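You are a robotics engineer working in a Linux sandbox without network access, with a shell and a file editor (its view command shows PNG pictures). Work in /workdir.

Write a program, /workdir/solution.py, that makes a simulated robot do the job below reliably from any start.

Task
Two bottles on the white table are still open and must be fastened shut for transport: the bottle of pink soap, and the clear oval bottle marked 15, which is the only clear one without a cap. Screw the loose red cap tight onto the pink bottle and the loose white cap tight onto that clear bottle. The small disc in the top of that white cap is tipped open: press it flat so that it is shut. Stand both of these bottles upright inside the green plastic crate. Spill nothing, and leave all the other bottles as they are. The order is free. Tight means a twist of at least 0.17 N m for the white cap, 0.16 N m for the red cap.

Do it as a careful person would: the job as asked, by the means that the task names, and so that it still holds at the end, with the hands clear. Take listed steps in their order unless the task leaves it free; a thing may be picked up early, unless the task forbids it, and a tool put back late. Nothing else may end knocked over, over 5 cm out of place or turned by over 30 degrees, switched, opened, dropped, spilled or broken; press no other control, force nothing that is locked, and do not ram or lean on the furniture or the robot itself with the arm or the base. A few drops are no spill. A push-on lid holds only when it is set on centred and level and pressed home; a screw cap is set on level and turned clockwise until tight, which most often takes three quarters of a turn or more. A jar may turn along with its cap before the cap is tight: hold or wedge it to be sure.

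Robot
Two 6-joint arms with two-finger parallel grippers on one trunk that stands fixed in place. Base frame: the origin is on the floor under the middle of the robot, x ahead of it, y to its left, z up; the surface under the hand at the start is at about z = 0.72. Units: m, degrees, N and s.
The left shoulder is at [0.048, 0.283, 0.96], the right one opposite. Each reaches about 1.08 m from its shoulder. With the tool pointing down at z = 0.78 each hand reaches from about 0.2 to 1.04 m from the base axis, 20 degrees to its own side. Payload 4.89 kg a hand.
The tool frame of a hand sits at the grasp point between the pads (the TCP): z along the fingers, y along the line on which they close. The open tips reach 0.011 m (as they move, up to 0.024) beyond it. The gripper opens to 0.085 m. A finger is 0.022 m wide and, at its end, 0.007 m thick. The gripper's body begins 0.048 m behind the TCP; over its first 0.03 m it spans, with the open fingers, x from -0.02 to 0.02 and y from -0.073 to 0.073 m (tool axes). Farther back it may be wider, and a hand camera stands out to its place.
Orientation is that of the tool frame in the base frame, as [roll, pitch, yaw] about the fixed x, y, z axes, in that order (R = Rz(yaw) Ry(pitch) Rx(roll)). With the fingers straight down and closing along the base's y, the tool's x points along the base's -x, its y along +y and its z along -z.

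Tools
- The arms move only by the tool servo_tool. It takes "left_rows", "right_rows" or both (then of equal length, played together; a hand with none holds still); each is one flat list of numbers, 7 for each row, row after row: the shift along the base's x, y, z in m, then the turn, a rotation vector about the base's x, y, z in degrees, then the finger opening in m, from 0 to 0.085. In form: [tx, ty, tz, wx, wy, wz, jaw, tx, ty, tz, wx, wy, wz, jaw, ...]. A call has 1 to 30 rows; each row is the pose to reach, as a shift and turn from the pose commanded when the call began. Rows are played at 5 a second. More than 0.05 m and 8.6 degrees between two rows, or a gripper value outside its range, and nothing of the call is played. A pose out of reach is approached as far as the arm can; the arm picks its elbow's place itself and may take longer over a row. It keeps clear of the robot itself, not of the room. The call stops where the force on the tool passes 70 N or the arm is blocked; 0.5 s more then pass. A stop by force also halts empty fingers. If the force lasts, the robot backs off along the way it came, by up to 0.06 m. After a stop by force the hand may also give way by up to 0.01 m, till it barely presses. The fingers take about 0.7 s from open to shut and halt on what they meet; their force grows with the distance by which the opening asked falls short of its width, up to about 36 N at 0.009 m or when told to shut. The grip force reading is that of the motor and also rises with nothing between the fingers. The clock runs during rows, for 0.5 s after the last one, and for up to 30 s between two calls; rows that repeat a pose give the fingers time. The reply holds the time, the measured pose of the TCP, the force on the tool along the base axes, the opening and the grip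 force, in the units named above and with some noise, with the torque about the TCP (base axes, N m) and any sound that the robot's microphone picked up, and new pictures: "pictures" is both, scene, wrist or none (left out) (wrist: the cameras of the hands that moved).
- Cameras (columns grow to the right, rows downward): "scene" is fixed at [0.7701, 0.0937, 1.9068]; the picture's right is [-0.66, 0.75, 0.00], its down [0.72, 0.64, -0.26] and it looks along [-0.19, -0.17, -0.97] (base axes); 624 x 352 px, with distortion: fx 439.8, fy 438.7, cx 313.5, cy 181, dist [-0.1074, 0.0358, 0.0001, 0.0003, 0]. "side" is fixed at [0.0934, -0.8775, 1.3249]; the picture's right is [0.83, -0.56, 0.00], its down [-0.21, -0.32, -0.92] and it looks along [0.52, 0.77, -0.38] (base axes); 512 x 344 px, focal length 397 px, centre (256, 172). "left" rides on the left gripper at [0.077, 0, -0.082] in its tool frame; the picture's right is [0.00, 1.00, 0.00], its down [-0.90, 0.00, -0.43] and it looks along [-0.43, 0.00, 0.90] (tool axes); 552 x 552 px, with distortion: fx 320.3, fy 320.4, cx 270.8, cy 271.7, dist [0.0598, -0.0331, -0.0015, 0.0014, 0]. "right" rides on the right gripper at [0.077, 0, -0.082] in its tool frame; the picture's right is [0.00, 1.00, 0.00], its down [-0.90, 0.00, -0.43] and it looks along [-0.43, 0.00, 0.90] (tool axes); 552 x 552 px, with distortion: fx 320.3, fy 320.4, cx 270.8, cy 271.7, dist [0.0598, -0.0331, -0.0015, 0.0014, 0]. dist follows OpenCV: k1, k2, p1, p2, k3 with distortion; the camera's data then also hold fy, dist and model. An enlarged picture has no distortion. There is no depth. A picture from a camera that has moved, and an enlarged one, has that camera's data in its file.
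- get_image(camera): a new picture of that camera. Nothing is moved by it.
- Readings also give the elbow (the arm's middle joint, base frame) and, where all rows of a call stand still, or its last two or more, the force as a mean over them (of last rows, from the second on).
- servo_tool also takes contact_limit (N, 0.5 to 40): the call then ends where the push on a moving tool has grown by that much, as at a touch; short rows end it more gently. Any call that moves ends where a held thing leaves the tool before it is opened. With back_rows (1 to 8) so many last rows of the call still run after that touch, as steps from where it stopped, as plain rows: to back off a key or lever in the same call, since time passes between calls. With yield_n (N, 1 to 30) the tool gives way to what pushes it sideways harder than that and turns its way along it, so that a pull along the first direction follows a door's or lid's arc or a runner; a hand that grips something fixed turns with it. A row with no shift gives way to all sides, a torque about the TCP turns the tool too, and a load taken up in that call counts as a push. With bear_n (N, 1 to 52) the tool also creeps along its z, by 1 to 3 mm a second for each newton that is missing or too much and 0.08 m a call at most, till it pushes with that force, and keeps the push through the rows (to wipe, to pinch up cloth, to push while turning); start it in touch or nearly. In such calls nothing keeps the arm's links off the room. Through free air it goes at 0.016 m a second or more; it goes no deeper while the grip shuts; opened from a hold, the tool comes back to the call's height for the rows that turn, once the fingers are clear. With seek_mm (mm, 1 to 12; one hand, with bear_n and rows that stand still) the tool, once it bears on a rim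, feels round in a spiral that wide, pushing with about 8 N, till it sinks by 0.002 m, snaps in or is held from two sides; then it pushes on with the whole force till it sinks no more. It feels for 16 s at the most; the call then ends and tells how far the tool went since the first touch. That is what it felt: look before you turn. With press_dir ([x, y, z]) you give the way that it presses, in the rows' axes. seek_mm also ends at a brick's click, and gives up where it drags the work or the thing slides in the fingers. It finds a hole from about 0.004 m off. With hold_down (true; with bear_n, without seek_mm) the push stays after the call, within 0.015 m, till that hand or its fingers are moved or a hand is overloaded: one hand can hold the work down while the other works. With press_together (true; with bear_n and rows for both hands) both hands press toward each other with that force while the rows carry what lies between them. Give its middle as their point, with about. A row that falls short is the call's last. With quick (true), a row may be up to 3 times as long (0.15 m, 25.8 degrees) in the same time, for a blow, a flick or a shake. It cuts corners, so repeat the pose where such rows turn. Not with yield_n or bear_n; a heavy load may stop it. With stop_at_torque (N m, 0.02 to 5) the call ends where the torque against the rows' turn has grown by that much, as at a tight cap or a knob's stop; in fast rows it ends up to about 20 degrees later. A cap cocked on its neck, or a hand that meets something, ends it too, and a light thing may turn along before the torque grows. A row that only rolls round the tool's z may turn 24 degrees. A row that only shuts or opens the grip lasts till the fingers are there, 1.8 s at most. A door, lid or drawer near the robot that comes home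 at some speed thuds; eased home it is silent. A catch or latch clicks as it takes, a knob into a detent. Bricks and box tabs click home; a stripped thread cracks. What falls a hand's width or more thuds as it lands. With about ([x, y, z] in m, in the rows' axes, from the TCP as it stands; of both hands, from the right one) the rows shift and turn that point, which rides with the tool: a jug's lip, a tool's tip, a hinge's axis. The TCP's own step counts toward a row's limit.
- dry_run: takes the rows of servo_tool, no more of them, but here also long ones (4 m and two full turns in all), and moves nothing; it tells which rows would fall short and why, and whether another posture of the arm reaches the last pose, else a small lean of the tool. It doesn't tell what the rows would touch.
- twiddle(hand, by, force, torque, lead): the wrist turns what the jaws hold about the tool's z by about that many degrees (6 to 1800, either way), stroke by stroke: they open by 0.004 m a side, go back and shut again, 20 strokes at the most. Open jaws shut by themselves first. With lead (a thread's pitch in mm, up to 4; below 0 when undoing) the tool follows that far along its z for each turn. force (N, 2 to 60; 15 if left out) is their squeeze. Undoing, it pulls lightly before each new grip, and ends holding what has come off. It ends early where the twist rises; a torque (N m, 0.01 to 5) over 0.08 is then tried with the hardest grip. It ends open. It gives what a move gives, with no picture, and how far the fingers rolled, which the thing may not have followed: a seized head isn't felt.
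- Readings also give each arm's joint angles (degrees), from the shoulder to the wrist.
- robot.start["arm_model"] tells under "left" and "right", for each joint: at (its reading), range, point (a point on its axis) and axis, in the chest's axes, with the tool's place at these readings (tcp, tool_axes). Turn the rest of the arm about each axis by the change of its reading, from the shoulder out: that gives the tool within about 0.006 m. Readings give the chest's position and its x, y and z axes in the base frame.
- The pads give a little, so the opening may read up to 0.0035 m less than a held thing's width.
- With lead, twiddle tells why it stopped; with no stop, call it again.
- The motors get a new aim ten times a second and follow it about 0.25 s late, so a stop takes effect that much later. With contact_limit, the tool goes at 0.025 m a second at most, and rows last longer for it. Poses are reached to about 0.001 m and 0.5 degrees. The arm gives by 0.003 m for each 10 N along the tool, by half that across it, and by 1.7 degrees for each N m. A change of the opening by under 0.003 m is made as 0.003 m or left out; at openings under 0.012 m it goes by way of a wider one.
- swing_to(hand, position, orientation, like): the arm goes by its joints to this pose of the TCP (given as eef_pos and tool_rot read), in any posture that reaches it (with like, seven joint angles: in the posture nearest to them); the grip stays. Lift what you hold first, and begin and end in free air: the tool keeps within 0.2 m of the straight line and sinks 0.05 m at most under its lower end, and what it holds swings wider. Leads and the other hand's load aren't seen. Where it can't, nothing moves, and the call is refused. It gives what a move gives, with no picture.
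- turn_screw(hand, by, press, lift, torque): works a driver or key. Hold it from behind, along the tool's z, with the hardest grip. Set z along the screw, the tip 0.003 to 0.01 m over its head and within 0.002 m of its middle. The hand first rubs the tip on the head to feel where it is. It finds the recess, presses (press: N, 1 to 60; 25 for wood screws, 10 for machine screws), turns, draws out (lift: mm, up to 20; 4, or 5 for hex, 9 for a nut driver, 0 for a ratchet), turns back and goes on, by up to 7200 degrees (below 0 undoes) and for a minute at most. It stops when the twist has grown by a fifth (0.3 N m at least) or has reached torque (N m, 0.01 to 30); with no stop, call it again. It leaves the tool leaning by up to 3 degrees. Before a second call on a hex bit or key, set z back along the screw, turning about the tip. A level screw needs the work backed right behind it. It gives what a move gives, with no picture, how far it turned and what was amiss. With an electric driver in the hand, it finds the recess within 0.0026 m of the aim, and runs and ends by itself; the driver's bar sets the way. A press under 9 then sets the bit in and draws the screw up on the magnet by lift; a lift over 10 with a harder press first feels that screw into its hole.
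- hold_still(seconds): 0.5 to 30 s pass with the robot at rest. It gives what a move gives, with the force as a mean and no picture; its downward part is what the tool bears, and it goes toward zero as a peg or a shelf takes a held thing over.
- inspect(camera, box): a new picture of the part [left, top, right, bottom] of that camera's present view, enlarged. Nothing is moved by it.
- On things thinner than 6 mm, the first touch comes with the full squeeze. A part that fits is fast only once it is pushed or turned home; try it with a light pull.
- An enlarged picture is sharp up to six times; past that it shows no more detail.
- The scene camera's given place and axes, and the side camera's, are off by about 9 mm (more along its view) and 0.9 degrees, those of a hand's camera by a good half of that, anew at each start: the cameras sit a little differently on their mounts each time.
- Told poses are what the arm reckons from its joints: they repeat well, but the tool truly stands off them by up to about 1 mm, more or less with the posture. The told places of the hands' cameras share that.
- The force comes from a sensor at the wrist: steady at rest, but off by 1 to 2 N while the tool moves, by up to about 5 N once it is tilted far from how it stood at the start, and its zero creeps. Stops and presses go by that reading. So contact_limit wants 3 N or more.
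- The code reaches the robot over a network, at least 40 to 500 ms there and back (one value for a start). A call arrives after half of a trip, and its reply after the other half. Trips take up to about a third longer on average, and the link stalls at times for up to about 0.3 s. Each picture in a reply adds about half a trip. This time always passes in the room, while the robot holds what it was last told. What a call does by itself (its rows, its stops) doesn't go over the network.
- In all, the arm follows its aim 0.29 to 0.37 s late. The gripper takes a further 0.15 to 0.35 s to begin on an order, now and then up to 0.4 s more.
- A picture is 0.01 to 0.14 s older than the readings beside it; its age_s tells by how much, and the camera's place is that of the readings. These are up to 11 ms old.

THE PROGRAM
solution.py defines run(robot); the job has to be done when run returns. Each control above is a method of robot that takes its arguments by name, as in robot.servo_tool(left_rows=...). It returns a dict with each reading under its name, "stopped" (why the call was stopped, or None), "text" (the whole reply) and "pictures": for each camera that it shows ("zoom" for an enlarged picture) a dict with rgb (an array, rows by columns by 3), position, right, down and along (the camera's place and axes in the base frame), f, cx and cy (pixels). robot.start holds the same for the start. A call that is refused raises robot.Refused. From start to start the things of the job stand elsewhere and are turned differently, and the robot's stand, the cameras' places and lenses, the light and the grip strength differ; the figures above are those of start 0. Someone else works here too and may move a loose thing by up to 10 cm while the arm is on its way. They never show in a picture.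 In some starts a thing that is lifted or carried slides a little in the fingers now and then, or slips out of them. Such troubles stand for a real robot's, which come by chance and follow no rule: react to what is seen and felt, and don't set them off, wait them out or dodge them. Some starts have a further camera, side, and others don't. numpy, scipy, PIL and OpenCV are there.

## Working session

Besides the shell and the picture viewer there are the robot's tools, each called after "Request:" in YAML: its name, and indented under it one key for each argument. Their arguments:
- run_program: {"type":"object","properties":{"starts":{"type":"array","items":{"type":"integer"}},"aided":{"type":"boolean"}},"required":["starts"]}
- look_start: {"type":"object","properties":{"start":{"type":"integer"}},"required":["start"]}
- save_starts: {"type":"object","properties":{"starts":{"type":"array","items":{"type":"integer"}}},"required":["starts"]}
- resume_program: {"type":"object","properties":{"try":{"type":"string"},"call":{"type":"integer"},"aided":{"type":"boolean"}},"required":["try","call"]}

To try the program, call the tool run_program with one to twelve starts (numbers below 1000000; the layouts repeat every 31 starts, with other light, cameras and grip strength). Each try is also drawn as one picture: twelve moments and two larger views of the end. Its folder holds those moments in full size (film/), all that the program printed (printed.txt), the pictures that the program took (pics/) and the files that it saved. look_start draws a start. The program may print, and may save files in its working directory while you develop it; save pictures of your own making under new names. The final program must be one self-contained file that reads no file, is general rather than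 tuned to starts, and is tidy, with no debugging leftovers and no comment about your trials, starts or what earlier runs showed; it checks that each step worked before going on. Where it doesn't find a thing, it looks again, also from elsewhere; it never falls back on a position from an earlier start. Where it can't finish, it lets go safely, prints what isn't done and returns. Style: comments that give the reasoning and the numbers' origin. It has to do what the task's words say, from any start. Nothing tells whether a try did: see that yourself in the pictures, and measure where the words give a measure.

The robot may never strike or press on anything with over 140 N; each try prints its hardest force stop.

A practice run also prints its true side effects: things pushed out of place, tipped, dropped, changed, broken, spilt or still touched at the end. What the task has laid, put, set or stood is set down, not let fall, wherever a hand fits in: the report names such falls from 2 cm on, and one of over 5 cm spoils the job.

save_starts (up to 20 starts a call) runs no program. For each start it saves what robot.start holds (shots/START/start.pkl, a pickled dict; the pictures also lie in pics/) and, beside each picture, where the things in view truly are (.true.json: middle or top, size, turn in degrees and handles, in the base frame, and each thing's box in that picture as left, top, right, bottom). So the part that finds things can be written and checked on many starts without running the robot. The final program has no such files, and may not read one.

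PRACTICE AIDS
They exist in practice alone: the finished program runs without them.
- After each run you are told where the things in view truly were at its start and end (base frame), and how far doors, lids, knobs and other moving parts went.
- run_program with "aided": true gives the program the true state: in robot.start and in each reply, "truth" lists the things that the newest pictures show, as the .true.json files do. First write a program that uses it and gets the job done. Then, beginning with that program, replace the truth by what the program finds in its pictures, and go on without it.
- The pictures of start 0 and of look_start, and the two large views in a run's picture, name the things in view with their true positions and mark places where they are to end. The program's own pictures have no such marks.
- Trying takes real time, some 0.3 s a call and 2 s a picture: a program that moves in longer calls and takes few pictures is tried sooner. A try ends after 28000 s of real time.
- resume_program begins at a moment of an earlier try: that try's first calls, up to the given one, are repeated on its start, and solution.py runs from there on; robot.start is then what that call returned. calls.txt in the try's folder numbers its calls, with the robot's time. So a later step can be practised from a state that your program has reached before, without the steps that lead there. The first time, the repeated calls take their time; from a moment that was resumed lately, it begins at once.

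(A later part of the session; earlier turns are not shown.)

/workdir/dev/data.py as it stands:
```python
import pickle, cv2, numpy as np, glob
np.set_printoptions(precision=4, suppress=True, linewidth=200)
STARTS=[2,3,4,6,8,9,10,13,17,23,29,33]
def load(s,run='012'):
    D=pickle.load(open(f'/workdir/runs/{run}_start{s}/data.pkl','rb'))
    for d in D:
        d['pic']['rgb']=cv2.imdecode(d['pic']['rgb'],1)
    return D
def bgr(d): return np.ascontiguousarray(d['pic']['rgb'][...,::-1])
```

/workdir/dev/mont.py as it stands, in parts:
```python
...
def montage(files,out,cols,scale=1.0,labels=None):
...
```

Request:
run_program:
  starts: [100,101,102,103,104,105,106,107,108,109,110,23]
  aided: true

```text
start 100: the program ran to its end; ended at 163 s after 104 calls; force stops 0; side effects: soap was dropped, not set down; picture: runs/016_start100/film.png
truly, at the start (base frame, m): pink soap bottle middle [0.588, 0.088, 0.792], turned -106.0 degrees; oil bottle middle [0.577, 0.335, 0.797], turned 32.0 degrees; first oil bottle press disc middle [0.5, 0.22, 0.745], turned to 22.0 degrees (shut 0.0, open 22.0); plastic crate middle [0.635, -0.278, 0.805], turned -70.0 degrees; near sanitiser bottle press disc middle [1.011, 0.322, 0.882], turned to 14.0 degrees (shut 0.0, open 22.0); white cap middle [1.012, 0.322, 0.868], turned -52.0 degrees
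truly, at the end (base frame, m): pink soap bottle middle [0.487, 0.037, 0.748], turned -19.0 degrees; oil bottle middle [0.577, 0.335, 0.797], turned 32.0 degrees; first oil bottle press disc middle [0.5, 0.22, 0.745], turned to 22.0 degrees (shut 0.0, open 22.0); plastic crate middle [0.635, -0.278, 0.805], turned -70.0 degrees
truly, parts that move: first oil bottle press disc turns from 0 (shut) to 22 (open) degrees: 22 at the start, 22 to 22 on the way, 22 at the end; near sanitiser bottle press disc turns from 0 (shut) to 22 (open) degrees: 14 at the start, 14 to 14 on the way, 14 at the end; second oil bottle press disc turns from 0 (shut) to 22 (open) degrees: 0 at the start, 0 to 0 on the way, 0 at the end; third oil bottle press disc turns from 0 (shut) to 22 (open) degrees: 0 at the start, 0 to 0 on the way, 0 at the end
TROUBLE the right arm stopped in row 7 (right hand): the held thing left the tool; the commanded p [ 0.4795  0.1397  1.0557 24.3002  0.1   ] t 149.5
   now pink bottle [0.487, 0.037, 0.748] tilt 90 was [0.48 0.14 0.72]
   now red cap [0.465, -0.025, 0.748] tilt 90 was [0.48   0.14   0.8495]
MOVED pink bottle [0.48 0.14 0.72] -> [0.487 0.037 0.711] tilt 90 hand None t 161.8
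FAILED RuntimeError('tipped pink bottle') [ 0.4204  0.0196  1.1998 -0.3005  0.1   ] [ 0.3499 -0.5506  1.1997 -0.0997  0.2   ]
t 161.8 cpu 4.083492282

start 101: the program ran to its end; ended at 359 s after 208 calls; force stops 0; side effects: none; picture: runs/016_start101/film.png
truly, at the start (base frame, m): pink soap bottle middle [0.536, 0.285, 0.792], turned 127.0 degrees; oil bottle middle [0.378, 0.351, 0.797], turned 142.0 degrees; first oil bottle press disc middle [0.4, 0.27, 0.745], turned to 22.0 degrees (shut 0.0, open 22.0); plastic crate middle [0.505, -0.166, 0.805], turned -114.0 degrees
truly, at the end (base frame, m): pink soap bottle middle [0.481, -0.219, 0.804], turned -43.0 degrees; oil bottle middle [0.531, -0.111, 0.809], turned -90.0 degrees; first oil bottle press disc middle [0.531, -0.111, 0.894], turned to 0.1 degrees (shut 0.0, open 22.0); plastic crate middle [0.505, -0.166, 0.805], turned -114.0 degrees
truly, parts that move: first oil bottle press disc turns from 0 (shut) to 22 (open) degrees: 22 at the start, 0 to 22 on the way, 0.1 at the end; near sanitiser bottle press disc turns from 0 (shut) to 22 (open) degrees: 14 at the start, 14 to 14 on the way, 14 at the end; second oil bottle press disc turns from 0 (shut) to 22 (open) degrees: 0 at the start, 0 to 0 on the way, 0 at the end; third oil bottle press disc turns from 0 (shut) to 22 (open) degrees: 0 at the start, 0 to 0 on the way, 0 at the end
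t 358.9 cpu 3.229272456

start 102: the program ran to its end; ended at 456 s after 279 calls; force stops 0; side effects: none; picture: runs/016_start102/film.png
truly, at the start (base frame, m): pink soap bottle middle [0.722, 0.135, 0.792], turned -58.0 degrees; oil bottle middle [0.569, 0.26, 0.797], turned -50.0 degrees; first oil bottle press disc middle [0.5, 0.27, 0.745], turned to 22.0 degrees (shut 0.0, open 22.0); plastic crate middle [0.655, -0.152, 0.805], turned -93.0 degrees
truly, at the end (base frame, m): pink soap bottle middle [0.652, -0.212, 0.804], turned -105.0 degrees; oil bottle middle [0.658, -0.092, 0.809], turned 90.0 degrees; first oil bottle press disc middle [0.658, -0.092, 0.894], turned to 0.2 degrees (shut 0.0, open 22.0); plastic crate middle [0.655, -0.152, 0.805], turned -93.0 degrees
truly, parts that move: first oil bottle press disc turns from 0 (shut) to 22 (open) degrees: 22 at the start, -0 to 22 on the way, 0.2 at the end; second oil bottle press disc turns from 0 (shut) to 22 (open) degrees: 0 at the start, 0 to 0 on the way, 0 at the end; third oil bottle press disc turns from 0 (shut) to 22 (open) degrees: 0 at the start, 0 to 0 on the way, 0 at the end; far sanitiser bottle press disc turns from 0 (shut) to 22 (open) degrees: 0 at the start, 0 to 0 on the way, 0 at the end; eighth oil bottle press disc turns from 0 (shut) to 22 (open) degrees: 0 at the start, 0 to 0 on the way, 0 at the end
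TROUBLE the left arm fell short of [   0.725    0.133    0.96  -162.499    0.4  ] [   0.7249    0.1343    0.9557 -162.4986    0.4   ] t 76.6
TROUBLE the white cap went 0.0000 m over the neck [ 0.5679  0.2578  0.9045 87.417   9.8   ] t 245.1
   now white cap [0.568, 0.26, 0.886] tilt 0 was [0.5  0.27 0.72]
MOVED white cap [0.5  0.27 0.72] -> [0.568 0.26  0.874] tilt 0 hand None t 272.1
MOVED white cap [0.568 0.26  0.874] -> [0.5  0.27 0.72] tilt 0 hand [ 0.5685  0.2606  0.9595 -2.899  -0.3   ] t 275.4
TROUBLE moved white cap [ 0.5685  0.2606  0.9595 -2.899  -0.3   ] t 275.4
   now white cap [0.5, 0.27, 0.731] tilt 0 was [0.5   0.27  0.874]
t 455.7 cpu 5.781496344

start 103: the program ran to its end; ended at 353 s after 209 calls; force stops 0; side effects: none; picture: runs/016_start103/film.png
truly, at the start (base frame, m): pink soap bottle middle [0.589, 0.065, 0.792], turned 128.0 degrees; oil bottle middle [0.578, 0.153, 0.797], turned -167.0 degrees; first oil bottle press disc middle [0.45, 0.17, 0.745], turned to 22.0 degrees (shut 0.0, open 22.0); plastic crate middle [0.591, -0.3, 0.805], turned -16.0 degrees; white cap middle [0.45, 0.17, 0.731], turned -90.0 degrees; red cap middle [0.46, 0.03, 0.73], turned -90.0 degrees
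truly, at the end (base frame, m): pink soap bottle middle [0.533, -0.283, 0.804], turned -46.0 degrees; oil bottle middle [0.649, -0.317, 0.809], turned 90.0 degrees; first oil bottle press disc middle [0.649, -0.317, 0.894], turned to 0.1 degrees (shut 0.0, open 22.0); plastic crate middle [0.591, -0.3, 0.805], turned -16.0 degrees
truly, parts that move: first oil bottle press disc turns from 0 (shut) to 22 (open) degrees: 22 at the start, -0 to 22 on the way, 0.1 at the end; second oil bottle press disc turns from 0 (shut) to 22 (open) degrees: 0 at the start, 0 to 0 on the way, 0 at the end; third oil bottle press disc turns from 0 (shut) to 22 (open) degrees: 0 at the start, 0 to 0 on the way, 0 at the end; near sanitiser bottle press disc turns from 0 (shut) to 22 (open) degrees: 14 at the start, 14 to 14 on the way, 14 at the end; eighth oil bottle press disc turns from 0 (shut) to 22 (open) degrees: 0 at the start, 0 to 0 on the way, 0 at the end
t 353.0 cpu 3.239341148

start 104: the program ran to its end; ended at 249 s after 155 calls; force stops 0; side effects: none; picture: runs/016_start104/film.png
truly, at the start (base frame, m): pink soap bottle middle [0.7, 0.099, 0.792], turned -41.0 degrees; oil bottle middle [0.589, 0.333, 0.797], turned 152.0 degrees; first oil bottle press disc middle [0.5, 0.17, 0.745], turned to 22.0 degrees (shut 0.0, open 22.0); plastic crate middle [0.643, -0.292, 0.805], turned 82.0 degrees; white cap middle [0.5, 0.17, 0.731], turned -90.0 degrees
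truly, at the end (base frame, m): pink soap bottle middle [0.704, 0.1, 0.792], turned 36.0 degrees; oil bottle middle [0.589, 0.333, 0.797], turned 152.0 degrees; first oil bottle press disc middle [0.5, 0.17, 0.745], turned to 22.0 degrees (shut 0.0, open 22.0); plastic crate middle [0.643, -0.292, 0.805], turned 82.0 degrees
truly, parts that move: first oil bottle press disc turns from 0 (shut) to 22 (open) degrees: 22 at the start, 22 to 22 on the way, 22 at the end; second oil bottle press disc turns from 0 (shut) to 22 (open) degrees: 0 at the start, 0 to 0 on the way, 0 at the end; third oil bottle press disc turns from 0 (shut) to 22 (open) degrees: 0 at the start, 0 to 0 on the way, 0 at the end; near sanitiser bottle press disc turns from 0 (shut) to 22 (open) degrees: 14 at the start, 14 to 14 on the way, 14 at the end; far sanitiser bottle press disc turns from 0 (shut) to 22 (open) degrees: 0 at the start, 0 to 0 on the way, 0 at the end
TROUBLE the left arm fell short of [   0.7      0.099    0.96  -165.899   -0.1  ] [   0.699     0.0984    0.956  -165.8995   -0.1   ] t 60.8
TROUBLE the left arm fell short of [   0.7     0.1     0.96 -165.7    -0.3 ] [   0.7004    0.1007    0.9554 -165.7      -0.3   ] t 96.5
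TROUBLE the left arm fell short of [   0.7      0.099    0.96  -165.901   -0.1  ] [   0.7007    0.0995    0.9552 -165.9007   -0.4   ] t 131.7
TROUBLE the left arm fell short of [   0.701    0.099    0.96  -165.899   -0.2  ] [   0.6997    0.099     0.9559 -165.8993   -0.2   ] t 167.4
TROUBLE the left arm fell short of [   0.702    0.099    0.96  -166.2     -0.   ] [   0.7009    0.1       0.9557 -166.2      -0.    ] t 204.4
TROUBLE the left arm fell short of [   0.704    0.1      0.96  -166.       0.2  ] [   0.7033    0.1005    0.955  -166.0003    0.2   ] t 239.7
t 248.6 cpu 3.138168882

start 105: the program ran to its end; ended at 373 s after 228 calls; force stops 0; side effects: none; picture: runs/016_start105/film.png
truly, at the start (base frame, m): pink soap bottle middle [0.541, 0.236, 0.792], turned -46.0 degrees; oil bottle middle [0.588, 0.358, 0.797], turned -136.0 degrees; first oil bottle press disc middle [0.4, 0.17, 0.745], turned to 22.0 degrees (shut 0.0, open 22.0); plastic crate middle [0.441, -0.246, 0.805], turned -82.0 degrees; red cap middle [0.41, 0.03, 0.73], turned -90.0 degrees
truly, at the end (base frame, m): pink soap bottle middle [0.451, -0.306, 0.804], turned -150.0 degrees; oil bottle middle [0.431, -0.188, 0.809], turned 90.0 degrees; first oil bottle press disc middle [0.431, -0.188, 0.894], turned to 0.0 degrees (shut 0.0, open 22.0); plastic crate middle [0.441, -0.246, 0.805], turned -82.0 degrees; red cap middle [0.451, -0.306, 0.87], turned -149.0 degrees
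truly, parts that move: first oil bottle press disc turns from 0 (shut) to 22 (open) degrees: 22 at the start, -0 to 22 on the way, 0 at the end; near sanitiser bottle press disc turns from 0 (shut) to 22 (open) degrees: 14 at the start, 14 to 14 on the way, 14 at the end; second oil bottle press disc turns from 0 (shut) to 22 (open) degrees: 0 at the start, 0 to 0 on the way, 0 at the end; fourth oil bottle press disc turns from 0 (shut) to 22 (open) degrees: 0 at the start, 0 to 0 on the way, 0 at the end
TROUBLE the left arm fell short of [   0.542    0.237    0.96  -156.      -0.1  ] [   0.541     0.2371    0.9558 -156.       -0.    ] t 60.9
t 372.9 cpu 3.558293004

start 106: the program ran to its end; ended at 332 s after 210 calls; force stops 0; side effects: none; picture: runs/016_start106/film.png
truly, at the start (base frame, m): pink soap bottle middle [0.387, 0.018, 0.792], turned 69.0 degrees; oil bottle middle [0.39, 0.32, 0.797], turned -124.0 degrees; first oil bottle press disc middle [0.45, 0.22, 0.745], turned to 22.0 degrees (shut 0.0, open 22.0); plastic crate middle [0.571, -0.341, 0.805], turned -20.0 degrees; white cap middle [0.45, 0.22, 0.731], turned -90.0 degrees
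truly, at the end (base frame, m): pink soap bottle middle [0.515, -0.322, 0.804], turned -100.0 degrees; oil bottle middle [0.626, -0.361, 0.809], turned 91.0 degrees; first oil bottle press disc middle [0.626, -0.361, 0.894], turned to 0.0 degrees (shut 0.0, open 22.0); plastic crate middle [0.571, -0.341, 0.805], turned -20.0 degrees; red cap middle [0.515, -0.322, 0.87], turned -100.0 degrees
truly, parts that move: first oil bottle press disc turns from 0 (shut) to 22 (open) degrees: 22 at the start, -0 to 22 on the way, 0 at the end; near sanitiser bottle press disc turns from 0 (shut) to 22 (open) degrees: 14 at the start, 14 to 14 on the way, 14 at the end; second oil bottle press disc turns from 0 (shut) to 22 (open) degrees: 0 at the start, 0 to 0 on the way, 0 at the end
SLID white cap [ 0.9 -1.   3.2] 0
t 331.9 cpu 3.191043156

start 107: the program ran to its end; ended at 180 s after 125 calls; force stops 0; side effects: none; picture: runs/016_start107/film.png
truly, at the start (base frame, m): pink soap bottle middle [0.574, 0.009, 0.792], turned -169.0 degrees; oil bottle middle [0.697, 0.32, 0.797], turned -102.0 degrees; first oil bottle press disc middle [0.5, 0.22, 0.745], turned to 22.0 degrees (shut 0.0, open 22.0); plastic crate middle [0.563, -0.319, 0.805], turned 72.0 degrees; white cap middle [0.5, 0.22, 0.731], turned -90.0 degrees
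truly, at the end (base frame, m): pink soap bottle middle [0.545, -0.377, 0.804], turned 23.0 degrees; oil bottle middle [0.697, 0.32, 0.797], turned -102.0 degrees; first oil bottle press disc middle [0.466, 0.022, 0.722], turned to 22.0 degrees (shut 0.0, open 22.0); plastic crate middle [0.563, -0.319, 0.805], turned 72.0 degrees; red cap middle [0.545, -0.377, 0.87], turned -96.0 degrees
truly, parts that move: first oil bottle press disc turns from 0 (shut) to 22 (open) degrees: 22 at the start, 22 to 22 on the way, 22 at the end; third oil bottle press disc turns from 0 (shut) to 22 (open) degrees: 0 at the start, 0 to 0 on the way, 0 at the end; second oil bottle press disc turns from 0 (shut) to 22 (open) degrees: 0 at the start, 0 to 0 on the way, 0 at the end; near sanitiser bottle press disc turns from 0 (shut) to 22 (open) degrees: 14 at the start, 14 to 14 on the way, 14 at the end
TROUBLE the left arm stopped in row 9 (left hand): the held thing left the tool; the commanded pos [ 0.4999  0.2207  0.9596 -8.4     0.    ] t 169.4
   now white cap [0.466, 0.017, 0.735] tilt 158 was [0.5  0.22 0.72]
MOVED white cap [0.5  0.22 0.72] -> [0.466 0.017 0.719] tilt 158 hand None t 179.9
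FAILED RuntimeError('tipped white cap') [ 0.4199  0.0198  1.2001 -0.101  -0.3   ] [ 0.3499 -0.5497  1.2    -0.3    -0.    ]
t 179.9 cpu 2.381897991

start 108: the program ran to its end; ended at 255 s after 164 calls; force stops 0; side effects: none; picture: runs/016_start108/film.png
truly, at the start (base frame, m): pink soap bottle middle [0.623, 0.132, 0.792], turned 169.0 degrees; oil bottle middle [0.688, 0.423, 0.797], turned 91.0 degrees; first oil bottle press disc middle [0.5, 0.22, 0.745], turned to 22.0 degrees (shut 0.0, open 22.0); plastic crate middle [0.537, -0.221, 0.805], turned 98.0 degrees; red cap middle [0.51, 0.08, 0.73], turned -90.0 degrees
truly, at the end (base frame, m): pink soap bottle middle [0.628, 0.131, 0.792], turned -55.0 degrees; oil bottle middle [0.688, 0.423, 0.797], turned 91.0 degrees; first oil bottle press disc middle [0.5, 0.22, 0.745], turned to 22.0 degrees (shut 0.0, open 22.0); plastic crate middle [0.537, -0.221, 0.805], turned 98.0 degrees
truly, parts that move: first oil bottle press disc turns from 0 (shut) to 22 (open) degrees: 22 at the start, 22 to 22 on the way, 22 at the end; second oil bottle press disc turns from 0 (shut) to 22 (open) degrees: 0 at the start, 0 to 0 on the way, 0 at the end; third oil bottle press disc turns from 0 (shut) to 22 (open) degrees: 0 at the start, 0 to 0 on the way, 0 at the end; near sanitiser bottle press disc turns from 0 (shut) to 22 (open) degrees: 14 at the start, 14 to 14 on the way, 14 at the end
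TROUBLE the left arm fell short of [   0.623    0.13     0.96  -164.7      0.   ] [   0.6229    0.1297    0.9558 -164.7       0.    ] t 75.7
TROUBLE the left arm fell short of [   0.623    0.129    0.96  -165.      -0.1  ] [   0.6229    0.1306    0.9556 -165.       -0.1   ] t 109.7
TROUBLE the left arm fell short of [   0.624    0.129    0.96  -165.3     -0.2  ] [   0.6232    0.1297    0.9551 -165.2979   -0.3   ] t 144.1
TROUBLE the left arm fell short of [   0.626    0.13     0.96  -164.7      0.   ] [   0.6249    0.1304    0.9556 -164.7       0.    ] t 178.2
TROUBLE the left arm fell short of [   0.626    0.129    0.96  -165.301   -0.4  ] [   0.6253    0.1298    0.9554 -165.2991   -0.1   ] t 212.4
TROUBLE the left arm fell short of [   0.627    0.131    0.96  -165.1      0.   ] [   0.6267    0.1303    0.9555 -165.1       0.    ] t 246.7
t 255.1 cpu 3.213803625

start 109: the program ran to its end; ended at 317 s after 208 calls; force stops 0; side effects: none; picture: runs/016_start109/film.png
truly, at the start (base frame, m): pink soap bottle middle [0.369, -0.049, 0.792], turned 73.0 degrees; oil bottle middle [0.601, 0.367, 0.797], turned -111.0 degrees; first oil bottle press disc middle [0.4, 0.17, 0.745], turned to 22.0 degrees (shut 0.0, open 22.0); plastic crate middle [0.506, -0.349, 0.805], turned 162.0 degrees; white cap middle [0.4, 0.17, 0.731], turned -90.0 degrees; red cap middle [0.41, 0.03, 0.73], turned -90.0 degrees; third oil bottle press disc middle [0.908, -0.048, 0.882], turned to 0.0 degrees (shut 0.0, open 22.0); white cap middle [0.908, -0.048, 0.868], turned -86.0 degrees
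truly, at the end (base frame, m): pink soap bottle middle [0.449, -0.331, 0.804], turned -93.0 degrees; oil bottle middle [0.563, -0.368, 0.809], turned 90.0 degrees; first oil bottle press disc middle [0.563, -0.368, 0.894], turned to 1.4 degrees (shut 0.0, open 22.0); plastic crate middle [0.506, -0.349, 0.805], turned 162.0 degrees; red cap middle [0.449, -0.331, 0.87], turned -125.0 degrees; white cap middle [0.563, -0.368, 0.88], turned 144.0 degrees
truly, parts that move: first oil bottle press disc turns from 0 (shut) to 22 (open) degrees: 22 at the start, 1.4 to 22 on the way, 1.4 at the end; third oil bottle press disc turns from 0 (shut) to 22 (open) degrees: 0 at the start, 0 to 0 on the way, 0 at the end; near sanitiser bottle press disc turns from 0 (shut) to 22 (open) degrees: 14 at the start, 14 to 14 on the way, 14 at the end; second oil bottle press disc turns from 0 (shut) to 22 (open) degrees: 0 at the start, 0 to 0 on the way, 0 at the end; fourth oil bottle press disc turns from 0 (shut) to 22 (open) degrees: 0 at the start, 0 to 0 on the way, 0 at the end
t 316.9 cpu 3.15997546

start 110: the program ran to its end; ended at 361 s after 231 calls; force stops 0; side effects: none; picture: runs/016_start110/film.png
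truly, at the start (base frame, m): pink soap bottle middle [0.428, 0.036, 0.792], turned 2.0 degrees; oil bottle middle [0.456, 0.154, 0.797], turned -109.0 degrees; first oil bottle press disc middle [0.5, 0.22, 0.745], turned to 22.0 degrees (shut 0.0, open 22.0); plastic crate middle [0.656, -0.276, 0.805], turned 163.0 degrees
truly, at the end (base frame, m): pink soap bottle middle [0.598, -0.259, 0.804], turned -165.0 degrees; oil bottle middle [0.715, -0.292, 0.809], turned 88.0 degrees; first oil bottle press disc middle [0.715, -0.292, 0.894], turned to 0.0 degrees (shut 0.0, open 22.0); plastic crate middle [0.656, -0.276, 0.805], turned 163.0 degrees
truly, parts that move: first oil bottle press disc turns from 0 (shut) to 22 (open) degrees: 22 at the start, -0 to 22 on the way, 0 at the end; second oil bottle press disc turns from 0 (shut) to 22 (open) degrees: 0 at the start, 0 to 0 on the way, 0 at the end; near sanitiser bottle press disc turns from 0 (shut) to 22 (open) degrees: 14 at the start, 14 to 14 on the way, 14 at the end; third oil bottle press disc turns from 0 (shut) to 22 (open) degrees: 0 at the start, 0 to 0 on the way, 0 at the end; eighth oil bottle press disc turns from 0 (shut) to 22 (open) degrees: 0 at the start, 0 to 0 on the way, 0 at the end
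SLID white cap [-0.2 -1.1  2.3] 0
TROUBLE the left arm stopped in row 5 (left hand): the held thing left the tool; the commanded pos [ 0.5198  0.2393  0.9126 -5.4997 -0.1   ] t 242.9
   now oval bottle [0.483, 0.187, 0.797] tilt 0 was [0.456 0.155 0.72 ]
   now white cap [0.483, 0.187, 0.868] tilt 0 was [0.456 0.155 0.858]
MOVED oval bottle [0.456 0.155 0.72 ] -> [0.483 0.187 0.72 ] tilt 0 hand None t 256.8
t 361.0 cpu 3.462266386

start 23: the program ran to its end; ended at 364 s after 252 calls; force stops 0; side effects: none; picture: runs/016_start23/film.png
truly, at the start (base frame, m): pink soap bottle middle [0.649, 0.159, 0.792], turned 6.0 degrees; oil bottle middle [0.515, 0.174, 0.797], turned -125.0 degrees; first oil bottle press disc middle [0.45, 0.17, 0.745], turned to 22.0 degrees (shut 0.0, open 22.0); plastic crate middle [0.576, -0.371, 0.805], turned -11.0 degrees; white cap middle [0.45, 0.17, 0.731], turned -90.0 degrees
truly, at the end (base frame, m): pink soap bottle middle [0.518, -0.358, 0.804], turned -163.0 degrees; oil bottle middle [0.634, -0.38, 0.809], turned 91.0 degrees; first oil bottle press disc middle [0.634, -0.38, 0.894], turned to 0.0 degrees (shut 0.0, open 22.0); plastic crate middle [0.576, -0.371, 0.805], turned -11.0 degrees; red cap middle [0.518, -0.358, 0.87], turned 127.0 degrees
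truly, parts that move: first oil bottle press disc turns from 0 (shut) to 22 (open) degrees: 22 at the start, 0 to 22 on the way, 0 at the end; second oil bottle press disc turns from 0 (shut) to 22 (open) degrees: 0 at the start, 0 to 0 on the way, 0 at the end; near sanitiser bottle press disc turns from 0 (shut) to 22 (open) degrees: 14 at the start, 14 to 14 on the way, 14 at the end; third oil bottle press disc turns from 0 (shut) to 22 (open) degrees: 0 at the start, 0 to 0 on the way, 0 at the end; fourth oil bottle press disc turns from 0 (shut) to 22 (open) degrees: 0 at the start, 0 to 0 on the way, 0 at the end
SLID white cap [-0.2562  1.2027  3.1455] 0
TROUBLE the left arm stopped in row 3 (left hand): the held thing left the tool; the commanded pos [ 0.5197  0.2401  0.9113 -5.9007  0.4   ] t 229.5
   now oval bottle [0.522, 0.212, 0.797] tilt 0 was [0.517 0.175 0.72 ]
   now white cap [0.522, 0.212, 0.868] tilt 0 was [0.517 0.175 0.858]
MOVED oval bottle [0.517 0.175 0.72 ] -> [0.522 0.212 0.72 ] tilt 0 hand None t 242.7
TROUBLE the left arm stopped in row 1 (left hand): the held thing left the tool; the commanded pos [  0.5218   0.2117   0.9126 -15.9      0.2   ] t 253.8
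t 364.3 cpu 4.078953951
```

```bash
cd /workdir; for s in 100 107 110 23; do echo == $s; grep -B4 "held thing left" runs/016_start$s/trace.txt | grep -v "^###.*TROUBLE" | sed 's/ q\[[^]]*\]//' | cut -c1-300; done; for s in 106 110 23 102; do echo == $s; grep "in hand\|cap shift\|set on\|pick" runs/016_start$s/log.txt; done; grep -h "^press\|^disc\|^after" runs/016_start*/log.txt | paste - - - | sed 's/0000000[0-9]*//g; s/999999[0-9]*//g'
```

```text
== 100
145.6 right n2 [0.0, 0.0, 0.0, 0.0, 0.0, 0.0, 0.0] {} -> [0.4798, 0.1399, 0.879] [-180.0, 0.0, -155.7] F[0.1, 0.4, 0.2] T[-0.08, -0.01, 0.01] w0.0295 []
147.1 right n3 [0.0, 0.0, 0.012, 0.0, 0.0, 0.0, 0.0] {} -> [0.4798, 0.14, 0.8906] [-180.0, 0.0, -155.7] F[0.1, 0.7, -2.7] T[-0.08, 0.02, 0.0] w0.0295 []
None inspect {'camera': 'right', 'box': [110, 130, 426, 446]}
### load pink bottle [-0.1823 -0.0823 86.6   ] 0 0.0295 [ 0.1  0.7 -2.7]
149.5 right n8 [0.0, -0.0001, 0.1934, 0.0, 0.0, 0.0, 0.0] {} -> [0.4795, 0.1397, 1.0557] [179.9, 0.1, -155.7] F[0.1, 0.8, 0.1] T[-0.12, 0.03, -0.01] w0.0 ['heard: thud, thud', 'stopped in row 7 (right hand): the held thing left the tool; the commanded pose is now the measured one']
== 107
None inspect {'camera': 'left', 'box': [184, 197, 358, 371]}
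163.6 left n1 [-0.0005, -0.0008, -0.0148, -0.0145, -0.0989, 0.0699, 0.05] {} -> [0.5001, 0.2197, 0.7839] [-179.8, 0.3, 171.6] F[0.0, -0.4, 0.2] T[0.04, 0.01, 0.02] w0.0504 []
165.3 left n5 [-0.0001, 0.0003, -0.0349, 0.2415, 0.2677, 0.0704, 0.05] {} -> [0.4999, 0.2197, 0.7488] [180.0, -0.1, 171.6] F[-0.5, -0.3, 0.1] T[0.05, -0.05, 0.03] w0.0504 []
166.9 left n2 [0.0, 0.0, 0.0, 0.0, 0.0, 0.0, 0.0] {} -> [0.5, 0.2197, 0.7489] [180.0, 0.0, 171.6] F[-0.3, -0.2, 0.2] T[0.02, -0.03, 0.02] w0.0252 []
169.4 left n9 [0.0, 0.0003, 0.2111, -0.0, 0.0, 0.0699, 0.0] {} -> [0.4999, 0.2207, 0.9596] [180.0, 0.0, 171.6] F[0.1, -0.6, -0.1] T[0.08, 0.02, 0.01] w0.0 ['heard: thud', 'stopped in row 9 (left hand): the held thing left the tool; the commanded pose is now the measured one']
== 110
240.0 left n3 [0.0, 0.0, 0.012, -0.0967, 0.0254, -0.0, 0.0] {} -> [0.4555, 0.1552, 0.899] [-179.6, 0.2, 165.3] F[-0.7, 0.8, -1.8] T[-0.11, -0.1, -0.02] w0.0252 []
None inspect {'camera': 'left', 'box': [111, 127, 429, 445]}
### load oval bottle [-0.2202  0.5617 89.9996] 1 0.0252 [-0.7  0.8 -1.8]
241.2 left n1 [0.0002, 0.0, 0.0129, 0.4123, -0.0048, 0.0012, 0.0] {} -> [0.4556, 0.1554, 0.9114] [179.9, 0.1, 165.3] F[-0.4, 0.1, -1.9] T[0.0, -0.06, -0.02] w0.0252 []
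242.9 left n5 [0.0644, 0.0846, 0.0005, -0.0809, 0.1162, 9.0654, 0.0] {} -> [0.5198, 0.2393, 0.9126] [-179.8, -0.1, 174.5] F[-1.1, 0.2, 0.7] T[-0.04, -0.18, 0.0] w0.0 ['stopped in row 5 (left hand): the held thing left the tool; the commanded pose is now the measured one']
== 23
227.1 left n3 [0.0, 0.0, 0.012, -0.0889, 0.0459, 0.0, 0.0] {} -> [0.5167, 0.1753, 0.8994] [179.9, -0.3, 152.7] F[-0.3, 0.1, -2.2] T[-0.03, -0.05, -0.03] w0.0256 []
None inspect {'camera': 'left', 'box': [114, 133, 430, 449]}
### load oval bottle [-0.8723 -0.285  89.3963] 0 0.0256 [-0.3  0.1 -2.2]
228.2 left n1 [0.0002, -0.0001, 0.0126, -0.0889, 0.0459, 0.0, 0.0] {} -> [0.517, 0.1752, 0.912] [-179.6, -0.3, 152.6] F[-0.5, 0.2, -2.1] T[-0.03, -0.06, -0.03] w0.0256 []
229.5 left n3 [0.003, 0.0648, 0.0, 0.3, -0.4038, 21.7627, 0.0] {} -> [0.5197, 0.2401, 0.9113] [-179.9, 0.4, 174.1] F[-0.1, 0.1, 0.2] T[0.0, -0.05, -0.01] w0.0 ['stopped in row 3 (left hand): the held thing left the tool; the commanded pose is now the measured one']
--
251.1 left n2 [0.0, 0.0, 0.0, 0.0, 0.0, 0.0, 0.0] {} -> [0.522, 0.2119, 0.8872] [179.9, 0.2, 164.1] F[-0.3, 0.6, 0.9] T[-0.06, -0.06, -0.01] w0.0256 []
252.5 left n3 [0.0, 0.0, 0.012, -0.0962, 0.0274, -0.0, 0.0] {} -> [0.5221, 0.212, 0.8992] [-180.0, 0.2, 164.1] F[-0.4, 0.3, -2.1] T[-0.04, -0.05, -0.02] w0.0256 []
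None inspect {'camera': 'left', 'box': [114, 131, 432, 449]}
### load oval bottle [ 0.411  -0.0274 90.1991] 0 0.0256 [-0.4  0.3 -2.1]
253.8 left n1 [-0.0001, -0.0001, 0.013, -0.0, -0.0, 0.0003, 0.0] {} -> [0.5218, 0.2117, 0.9126] [-180.0, 0.2, 164.1] F[-0.3, -0.2, 0.8] T[-0.04, -0.04, -0.03] w0.0 ['stopped in row 1 (left hand): the held thing left the tool; the commanded pose is now the measured one']
== 106
pick red cap [ 0.46    0.08    0.749  -5.5625  0.    ] room 0.0222
in hand red cap True [ 0.2316  0.0461 18.5996] 0 0.0297
in hand red cap True [-0.3071  0.1612 18.8034] 0 0.0297
cap shift [ 0.  -0.5  0.2] 0
set on depth 0.0125 force [-0.8  0.4  0.1]
pick white cap [ 0.45    0.22    0.749  -9.3297  0.    ] room 0.0378
in hand white cap True [ 1.0933  0.0765 16.5967] 0 0.0253
in hand white cap True [ 1.1381 -0.8127 13.7947] 0 0.0253
cap shift [ 0.9 -1.   3.2] 0
set on depth 0.0168 force [ 0.1 -0.1  0.5]
== 110
pick red cap [   0.51      0.08      0.749  -103.3293    0.    ] room 0.0132
in hand red cap True [ 0.174   0.182  19.1004] 0 0.03
in hand red cap True [ 0.2237  0.117  18.9996] 0 0.03
cap shift [-0.2 -0.1  0. ] 0
set on depth 0.0127 force [-0.9  0.3  0.9]
pick white cap [ 0.5     0.22    0.749  11.6485  0.    ] room 0.01
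in hand white cap True [-0.53    0.153  16.4996] 1 0.0252
in hand white cap True [-1.0537  0.091  15.7042] 0 0.0252
cap shift [-0.2 -1.1  2.3] 0
set on depth 0.016 force [-0.6  0.5  0.3]
== 23
pick red cap [  0.46     0.03     0.749  -30.3957   0.    ] room 0.0535
in hand red cap True [-0.1395  0.171  19.6993] 0 0.0295
in hand red cap True [-1.7565  0.8399 19.8977] 0 0.0295
cap shift [-0.3  1.9 -0.9] 0
set on depth 0.0121 force [-1.   0.4  0.8]
pick white cap [ 0.448   0.1681  0.7505 44.1495 10.    ] room 0.0085
in hand white cap True [ 0.5465  1.0943 19.2884] 0 0.0256
in hand white cap True [ 1.0597 -0.4768 15.4554] 0 0.0252
cap shift [-0.2562  1.2027  3.1455] 0
set on depth 0.0172 force [-0.6 -0.1  0.7]
== 102
pick red cap [  0.51     0.13     0.749  -38.2909   0.    ] room 0.0299
in hand red cap True [ 0.4503  0.3757 19.0007] 0 0.0295
in hand red cap True [ 0.8559  0.2837 18.802 ] 0 0.0295
cap shift [-0.5 -0.8  0.2] 0
set on depth 0.0129 force [0.2 0.2 1.5]
pick white cap [  0.4983   0.2722   0.7505 -52.0552  10.    ] room 0.0092
in hand white cap True [ 0.5962  0.2755 19.188 ] 0 0.0256
in hand white cap True [ 2.0714 -0.5495 18.4181] 0 0.0256
cap shift [ 0.4546 -0.6746  1.0455] 0
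set on depth 0.0 force [0.7 0.4 1.8]
pick white cap [ 0.568   0.26    0.903  -2.8967  0.    ] room 0.0177
pick white cap [  0.4983   0.2722   0.7505 -52.0552  10.    ] room 0.0092
in hand white cap True [ 0.1134  0.3239 19.4826] 0 0.0256
in hand white cap True [ 0.7501  0.3306 18.9488] 0 0.0256
cap shift [-0.3406 -0.2748  0.7455] 0
set on depth 0.0142 force [0.7 1.3 1.3]
press -0.0009 [-3.4 -6.2 42.6]	after lift 0.0154	disc -0.0001 -0.0003
press -0.0005 [-5.2 -4.9 43.8]	after lift 0.0162	disc 9.e-05 9.e-05
press -0.0006 [-5.3 -6.5 44.4]	after lift 0.0153	disc 0.0006 0.0001
press -0.0006 [-4.9 -5.1 42.4]	after lift 0.0154	disc 0.0013 0.0001
press -0.0008 [-6.  -4.7 44.5]	after lift 0.0151	disc 9.e-05 -9.e-05
press -0.0013 [-4.4 -4.6 44.2]	after lift 0.015	disc -0.0004 -0.0006
press -0.0009 [-5.8 -6.7 43.3]	after lift 0.0157	disc -0.0004 -0.0004
press -0.0006 [-5.1 -5.9 42.5]	after lift 0.0161	disc 9.e-05 0.0002
```

```bash
cd /workdir; for s in 100 101 102 103 105 106 107 109 110 23; do echo == $s; grep "^load" runs/016_start$s/log.txt | awk '{print}' | sed 's/bottle//; s/load //' | cut -c1-44 | paste - - - ; grep "^twist" runs/016_start$s/log.txt | awk '{printf "%s@%s ",$2,$4} END {print ""}'; done
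```

```text
== 100
pink  [ 0.3259 -0.0071 85.4008] 0 0.0295 [ 0	pink  [-0.2499 -0.6377 85.0003] 0 0.0295 [ 1	pink  [ 0.3276 -0.3495 84.8987] 0 0.0295 [-0
pink  [-0.1823 -0.0823 86.6   ] 0 0.0295 [ 0		
0.21@-7.3 0.25@-10.6 
== 101
pink  [ 0.1222  0.0011 85.9004] 0 0.03 [-0.2	pink  [ 0.7872  0.1498 85.8978] 1 0.03 [ 0. 	pink  [-0.2475  0.3413 86.1999] 0 0.03 [-0.2
pink  [ 0.1056  0.3918 86.7991] 0 0.03 [ 0.7	pink  [-0.3583  0.3435 86.8993] 0 0.03 [-0.5	pink  [-0.0434 -0.1388 85.9019] 1 0.03 [ 0.6
oval  [-0.0199 -0.5152 89.3994] 0 0.0256 [-0	oval  [ 1.1986 -0.4904 89.3023] 1 0.0256 [-0	oval  [ 0.6869 -0.6131 89.7014] 0 0.0256 [0.
oval  [-1.2518 -0.2598 89.5947] 0 0.0256 [-0	oval  [-0.5546 -0.4696 89.5018] 1 0.0256 [ 0	oval  [-1.2465 -0.6903 90.0038] 1 0.0252 [ 0
0.21@-7.3 0.24@-10.1 0.2@-7.7 0.25@-10.6 0.29@-13.7 
== 102
pink  [-0.3984  0.0206 86.0991] 0 0.0295 [ 0	pink  [-0.7717 -0.0182 86.0015] 0 0.0295 [ 0	pink  [-0.6331  0.165  85.8012] 0 0.0295 [-0
pink  [ 0.2594  0.2415 87.0993] 0 0.0295 [-0	pink  [ 0.7875 -0.0088 87.0021] 0 0.0295 [ 0	pink  [ 0.1941  0.1346 86.2998] 0 0.0295 [-0
oval  [ 0.3598 -0.0227 89.1   ] 0 0.0252 [ 0	oval  [ 0.2136 -0.1895 89.101 ] 0 0.0252 [ 0	oval  [ 0.6872  0.5983 89.9029] 0 0.0252 [-0
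oval  [ 0.2224 -0.0795 90.0008] 0 0.0252 [ 0	oval  [ 0.0911 -0.2749 90.3   ] 0 0.0252 [ 0	oval  [ 0.5511  0.1237 90.3992] 0 0.0252 [-0
0.24@-7.4 0.25@-7.6 0.28@-10.4 
== 103
pink  [-0.5171 -0.1196 85.6023] 0 0.0296 [-0	pink  [ 0.3816  0.3084 86.1992] 0 0.0296 [-0	pink  [ 0.1591  0.5871 85.8   ] 0 0.0296 [-0
pink  [ 0.5303 -0.0805 86.4   ] 0 0.03 [-0.1	pink  [-0.2232 -0.136  85.8999] 0 0.03 [ 0.6	pink  [ 0.0417  0.5194 86.001 ] 0 0.03 [-0.1
oval  [-0.0315  0.4112 90.5996] 0 0.0256 [-0	oval  [-1.4084  0.3827 90.7958] 0 0.0256 [-0	oval  [-1.1947  0.2698 89.8997] 0 0.0256 [-0
oval  [-0.2213 -0.4356 90.0987] 0 0.0253 [ 0	oval  [-0.3729  0.0133 90.5001] 0 0.0253 [ 0	oval  [ 0.9267 -0.1769 90.3   ] 0 0.0253 [ 0
0.18@-7.5 0.21@-10.3 0.24@-13.5 0.22@-7.7 0.26@-10.5 
== 105
pink  [-1.2825  0.8234 85.6921] 0 0.0296 [ 0	pink  [-0.8977  0.5597 85.1977] 0 0.0296 [ 0	pink  [-0.9258 -0.0816 85.5988] 0 0.0296 [ 0
pink  [-0.5037  0.394  86.3982] 0 0.03 [ 0. 	pink  [-0.1658  0.15   85.7   ] 0 0.03 [ 0. 	pink  [-1.1746 -0.3996 85.7981] 0 0.03 [ 0. 
oval  [ 0.4055  0.3447 89.4995] 0 0.0253 [ 0	oval  [-0.265  -0.0898 89.1997] 0 0.0253 [ 0	oval  [ 0.3766  0.1372 90.2032] 1 0.0253 [ 0
oval  [ 0.9702 -0.2085 89.6973] 0 0.0256 [-0	oval  [ 0.6316  0.3229 89.9979] 0 0.0256 [ 0	oval  [ 0.2037  0.1444 90.2016] 1 0.0256 [-0
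0.27@-7.5 0.27@-7.2 
== 106
pink  [ 0.5555 -0.2639 86.3007] 1 0.0299 [-0	pink  [-0.5677  0.4771 85.4978] 1 0.0299 [-0	pink  [-0.0504  0.5458 85.8041] 1 0.0299 [ 0
pink  [-0.1204 -0.2559 85.7   ] 0 0.0299 [-1	pink  [-0.3925  0.1154 85.4991] 0 0.0299 [-0	pink  [-0.444  -0.1968 85.1016] 0 0.0299 [-0
oval  [-0.3305 -0.1299 89.8002] 0 0.0255 [ 0	oval  [-1.1718 -0.9714 89.4028] 1 0.0255 [-0	oval  [-0.2792 -0.2026 90.1011] 0 0.0255 [-0
oval  [ 0.5967  0.573  89.3991] 0 0.0253 [ 0	oval  [ 0.4111  0.0321 90.    ] 0 0.0253 [ 0	oval  [ 0.1524  0.7952 90.0011] 0 0.0253 [-1
0.23@-7.6 0.24@-10.4 0.2@-7.4 0.25@-10.2 0.3@-13.5 
== 107
pink  [-0.8098 -0.3181 85.9971] 0 0.0296 [-0	pink  [-0.3926 -0.1168 85.3998] 0 0.0296 [-0	pink  [-0.6841 -0.876  85.6034] 0 0.0296 [-0
pink  [-0.1643 -0.4101 85.6008] 0 0.03 [-0.1	pink  [ 0.1947 -1.263  85.5057] 1 0.03 [-0.2	pink  [-0.207  -0.4789 85.5014] 0 0.03 [-0.2
0.21@-7.6 0.23@-10.3 0.27@-13.4 
== 109
pink  [ 0.7022 -0.2311 86.1994] 0 0.03 [ 0. 	pink  [ 0.8051  0.0956 86.1971] 0 0.03 [-0.7	pink  [ 0.2978  0.5151 85.501 ] 0 0.03 [ 0.4
pink  [ 0.2864 -0.219  85.5   ] 0 0.03 [ 0.7	pink  [ 1.5751 -0.2974 86.397 ] 0 0.03 [ 0.5	pink  [ 0.655  -0.0822 85.699 ] 0 0.03 [ 1. 
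oval  [-1.131   0.5333 89.2968] 0 0.0256 [ 0	oval  [-0.407   0.4405 89.8027] 0 0.0256 [ 0	oval  [-0.5371  0.6093 89.3055] 1 0.0256 [-0
oval  [-0.4441 -0.4089 89.5994] 0 0.0252 [ 0	oval  [ 0.9463 -0.4793 89.2993] 0 0.0252 [ 0	oval  [ 0.4731 -0.1617 89.3   ] 0 0.0252 [ 0
0.24@-7.5 0.24@-7.7 0.27@-10.7 
== 110
pink  [-0.7484 -0.1023 86.3972] 0 0.0297 [-0	pink  [ 0.1159  0.4109 85.8999] 0 0.0297 [-0	pink  [-0.5911  0.4253 85.9012] 0 0.0297 [-0
pink  [ 1.3001 -0.1938 85.9979] 0 0.03 [-0.2	pink  [ 1.2284  0.0725 86.097 ] 0 0.03 [ 0. 	pink  [ 0.7977 -0.4165 85.7991] 0 0.03 [-0.1
oval  [-0.2202  0.5617 89.9996] 1 0.0252 [-0	oval  [-0.1387  0.306  99.9999] 0 0.0252 [-1	oval  [ -0.6336   0.2719 100.6997] 0 0.0252 
oval  [ -0.6332   0.2723 100.4997] 0 0.0252 	oval  [-0.986  -0.3473 89.1984] 0 0.0255 [ 0	oval  [-0.1518 -0.2561 89.7004] 0 0.0255 [ 0
oval  [-0.9638 -0.4696 89.9032] 0 0.0255 [0.		
0.24@-7.3 0.23@-7.8 0.27@-10.5 
== 23
pink  [ 0.2942  0.8443 86.8983] 0 0.03 [-0.5	pink  [ 0.7502  0.1147 86.6988] 0 0.03 [ 0. 	pink  [ 0.7906 -0.167  86.3033] 0 0.03 [-0.5
pink  [-0.1923  0.1784 85.6001] 0 0.0295 [-0	pink  [ 0.0826 -0.1806 86.3008] 0 0.0295 [ 0	pink  [ 0.8107  0.1408 85.3968] 1 0.0295 [-0
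oval  [-0.8723 -0.285  89.3963] 0 0.0256 [-0	oval  [ 0.411  -0.0274 90.1991] 0 0.0256 [-0	oval  [ 1.3814  0.4886 88.9988] 1 0.0256 [-0
oval  [ 1.2566  0.0624 89.5023] 0 0.0256 [-0	oval  [ 0.7681 -0.1374 88.8989] 0 0.0256 [-0	oval  [-0.6797  0.6797 90.4077] 1 0.0256 [ 0
oval  [-0.0292  0.2533 90.5006] 1 0.0256 [-0	oval  [ 0.733   0.8179 90.6016] 1 0.0256 [-0	
0.22@-7.4 0.26@-10.4 0.24@-7.6 0.27@-10.5 
```

```bash
cd /workdir; python3 - <<'E'
import sys; sys.path.insert(0,'dev')
from data import *; from mont import montage
for s in (100,101,102,103,104,105,106,107,108,109,110,23):
    D=load(s,'016'); out=[]
    for name in ('red cap','white cap','pink soap bottle','oil bottle','plastic crate'):
        L=[tuple(d['truth'][name]['centre']) for d in D if name in d['truth']]
        out.append(str(L[0][:2]))
    disc=[(d['tag'][:6]+d['side'][0],d['truth']['first oil bottle press disc']['now']) for d in D if 'first oil bottle press disc' in d['seen']]
    ch=[disc[k] for k in range(1,len(disc)) if abs(disc[k][1]-disc[k-1][1])>0.5]
    print(s,*out,ch)
ims=[]
D=load(106,'016'); ims+=[bgr(d) for d in D if d['tag']=='hand white cap']
ims+=[bgr(d) for d in D if d['tag']=='glance oval bottle'][:3]
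ims+=[bgr(d) for d in D if d['tag']=='glance oval bottle capped'][2:9:2]
montage(ims,'dev/m1.png',3,1.0)
E
```

```text
100 (0.51, 0.08) (0.5, 0.22) (0.588, 0.088) (0.577, 0.335) (0.635, -0.278) []
101 (0.41, 0.13) (0.4, 0.27) (0.536, 0.285) (0.378, 0.351) (0.505, -0.166) [('glancer', 0.1)]
102 (0.51, 0.13) (0.5, 0.27) (0.722, 0.135) (0.569, 0.26) (0.655, -0.152) [('glancer', 0.2)]
103 (0.46, 0.03) (0.45, 0.17) (0.589, 0.065) (0.578, 0.153) (0.591, -0.3) [('glancer', 0.1)]
104 (0.51, 0.03) (0.5, 0.17) (0.7, 0.099) (0.589, 0.333) (0.643, -0.292) []
105 (0.41, 0.03) (0.4, 0.17) (0.541, 0.236) (0.588, 0.358) (0.441, -0.246) [('glancer', 0.0)]
106 (0.46, 0.08) (0.45, 0.22) (0.387, 0.018) (0.39, 0.32) (0.571, -0.341) [('glancer', 0.0)]
107 (0.51, 0.08) (0.5, 0.22) (0.574, 0.009) (0.697, 0.32) (0.563, -0.319) []
108 (0.51, 0.08) (0.5, 0.22) (0.623, 0.132) (0.688, 0.423) (0.537, -0.221) []
109 (0.41, 0.03) (0.4, 0.17) (0.369, -0.049) (0.601, 0.367) (0.506, -0.349) [('glancer', 1.4)]
110 (0.51, 0.08) (0.5, 0.22) (0.428, 0.036) (0.456, 0.154) (0.656, -0.276) [('glancer', 0.0)]
23 (0.46, 0.03) (0.45, 0.17) (0.649, 0.159) (0.515, 0.174) (0.576, -0.371) [('troubll', 20.6), ('troubll', 15.4), ('glancer', 0.0)]
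```

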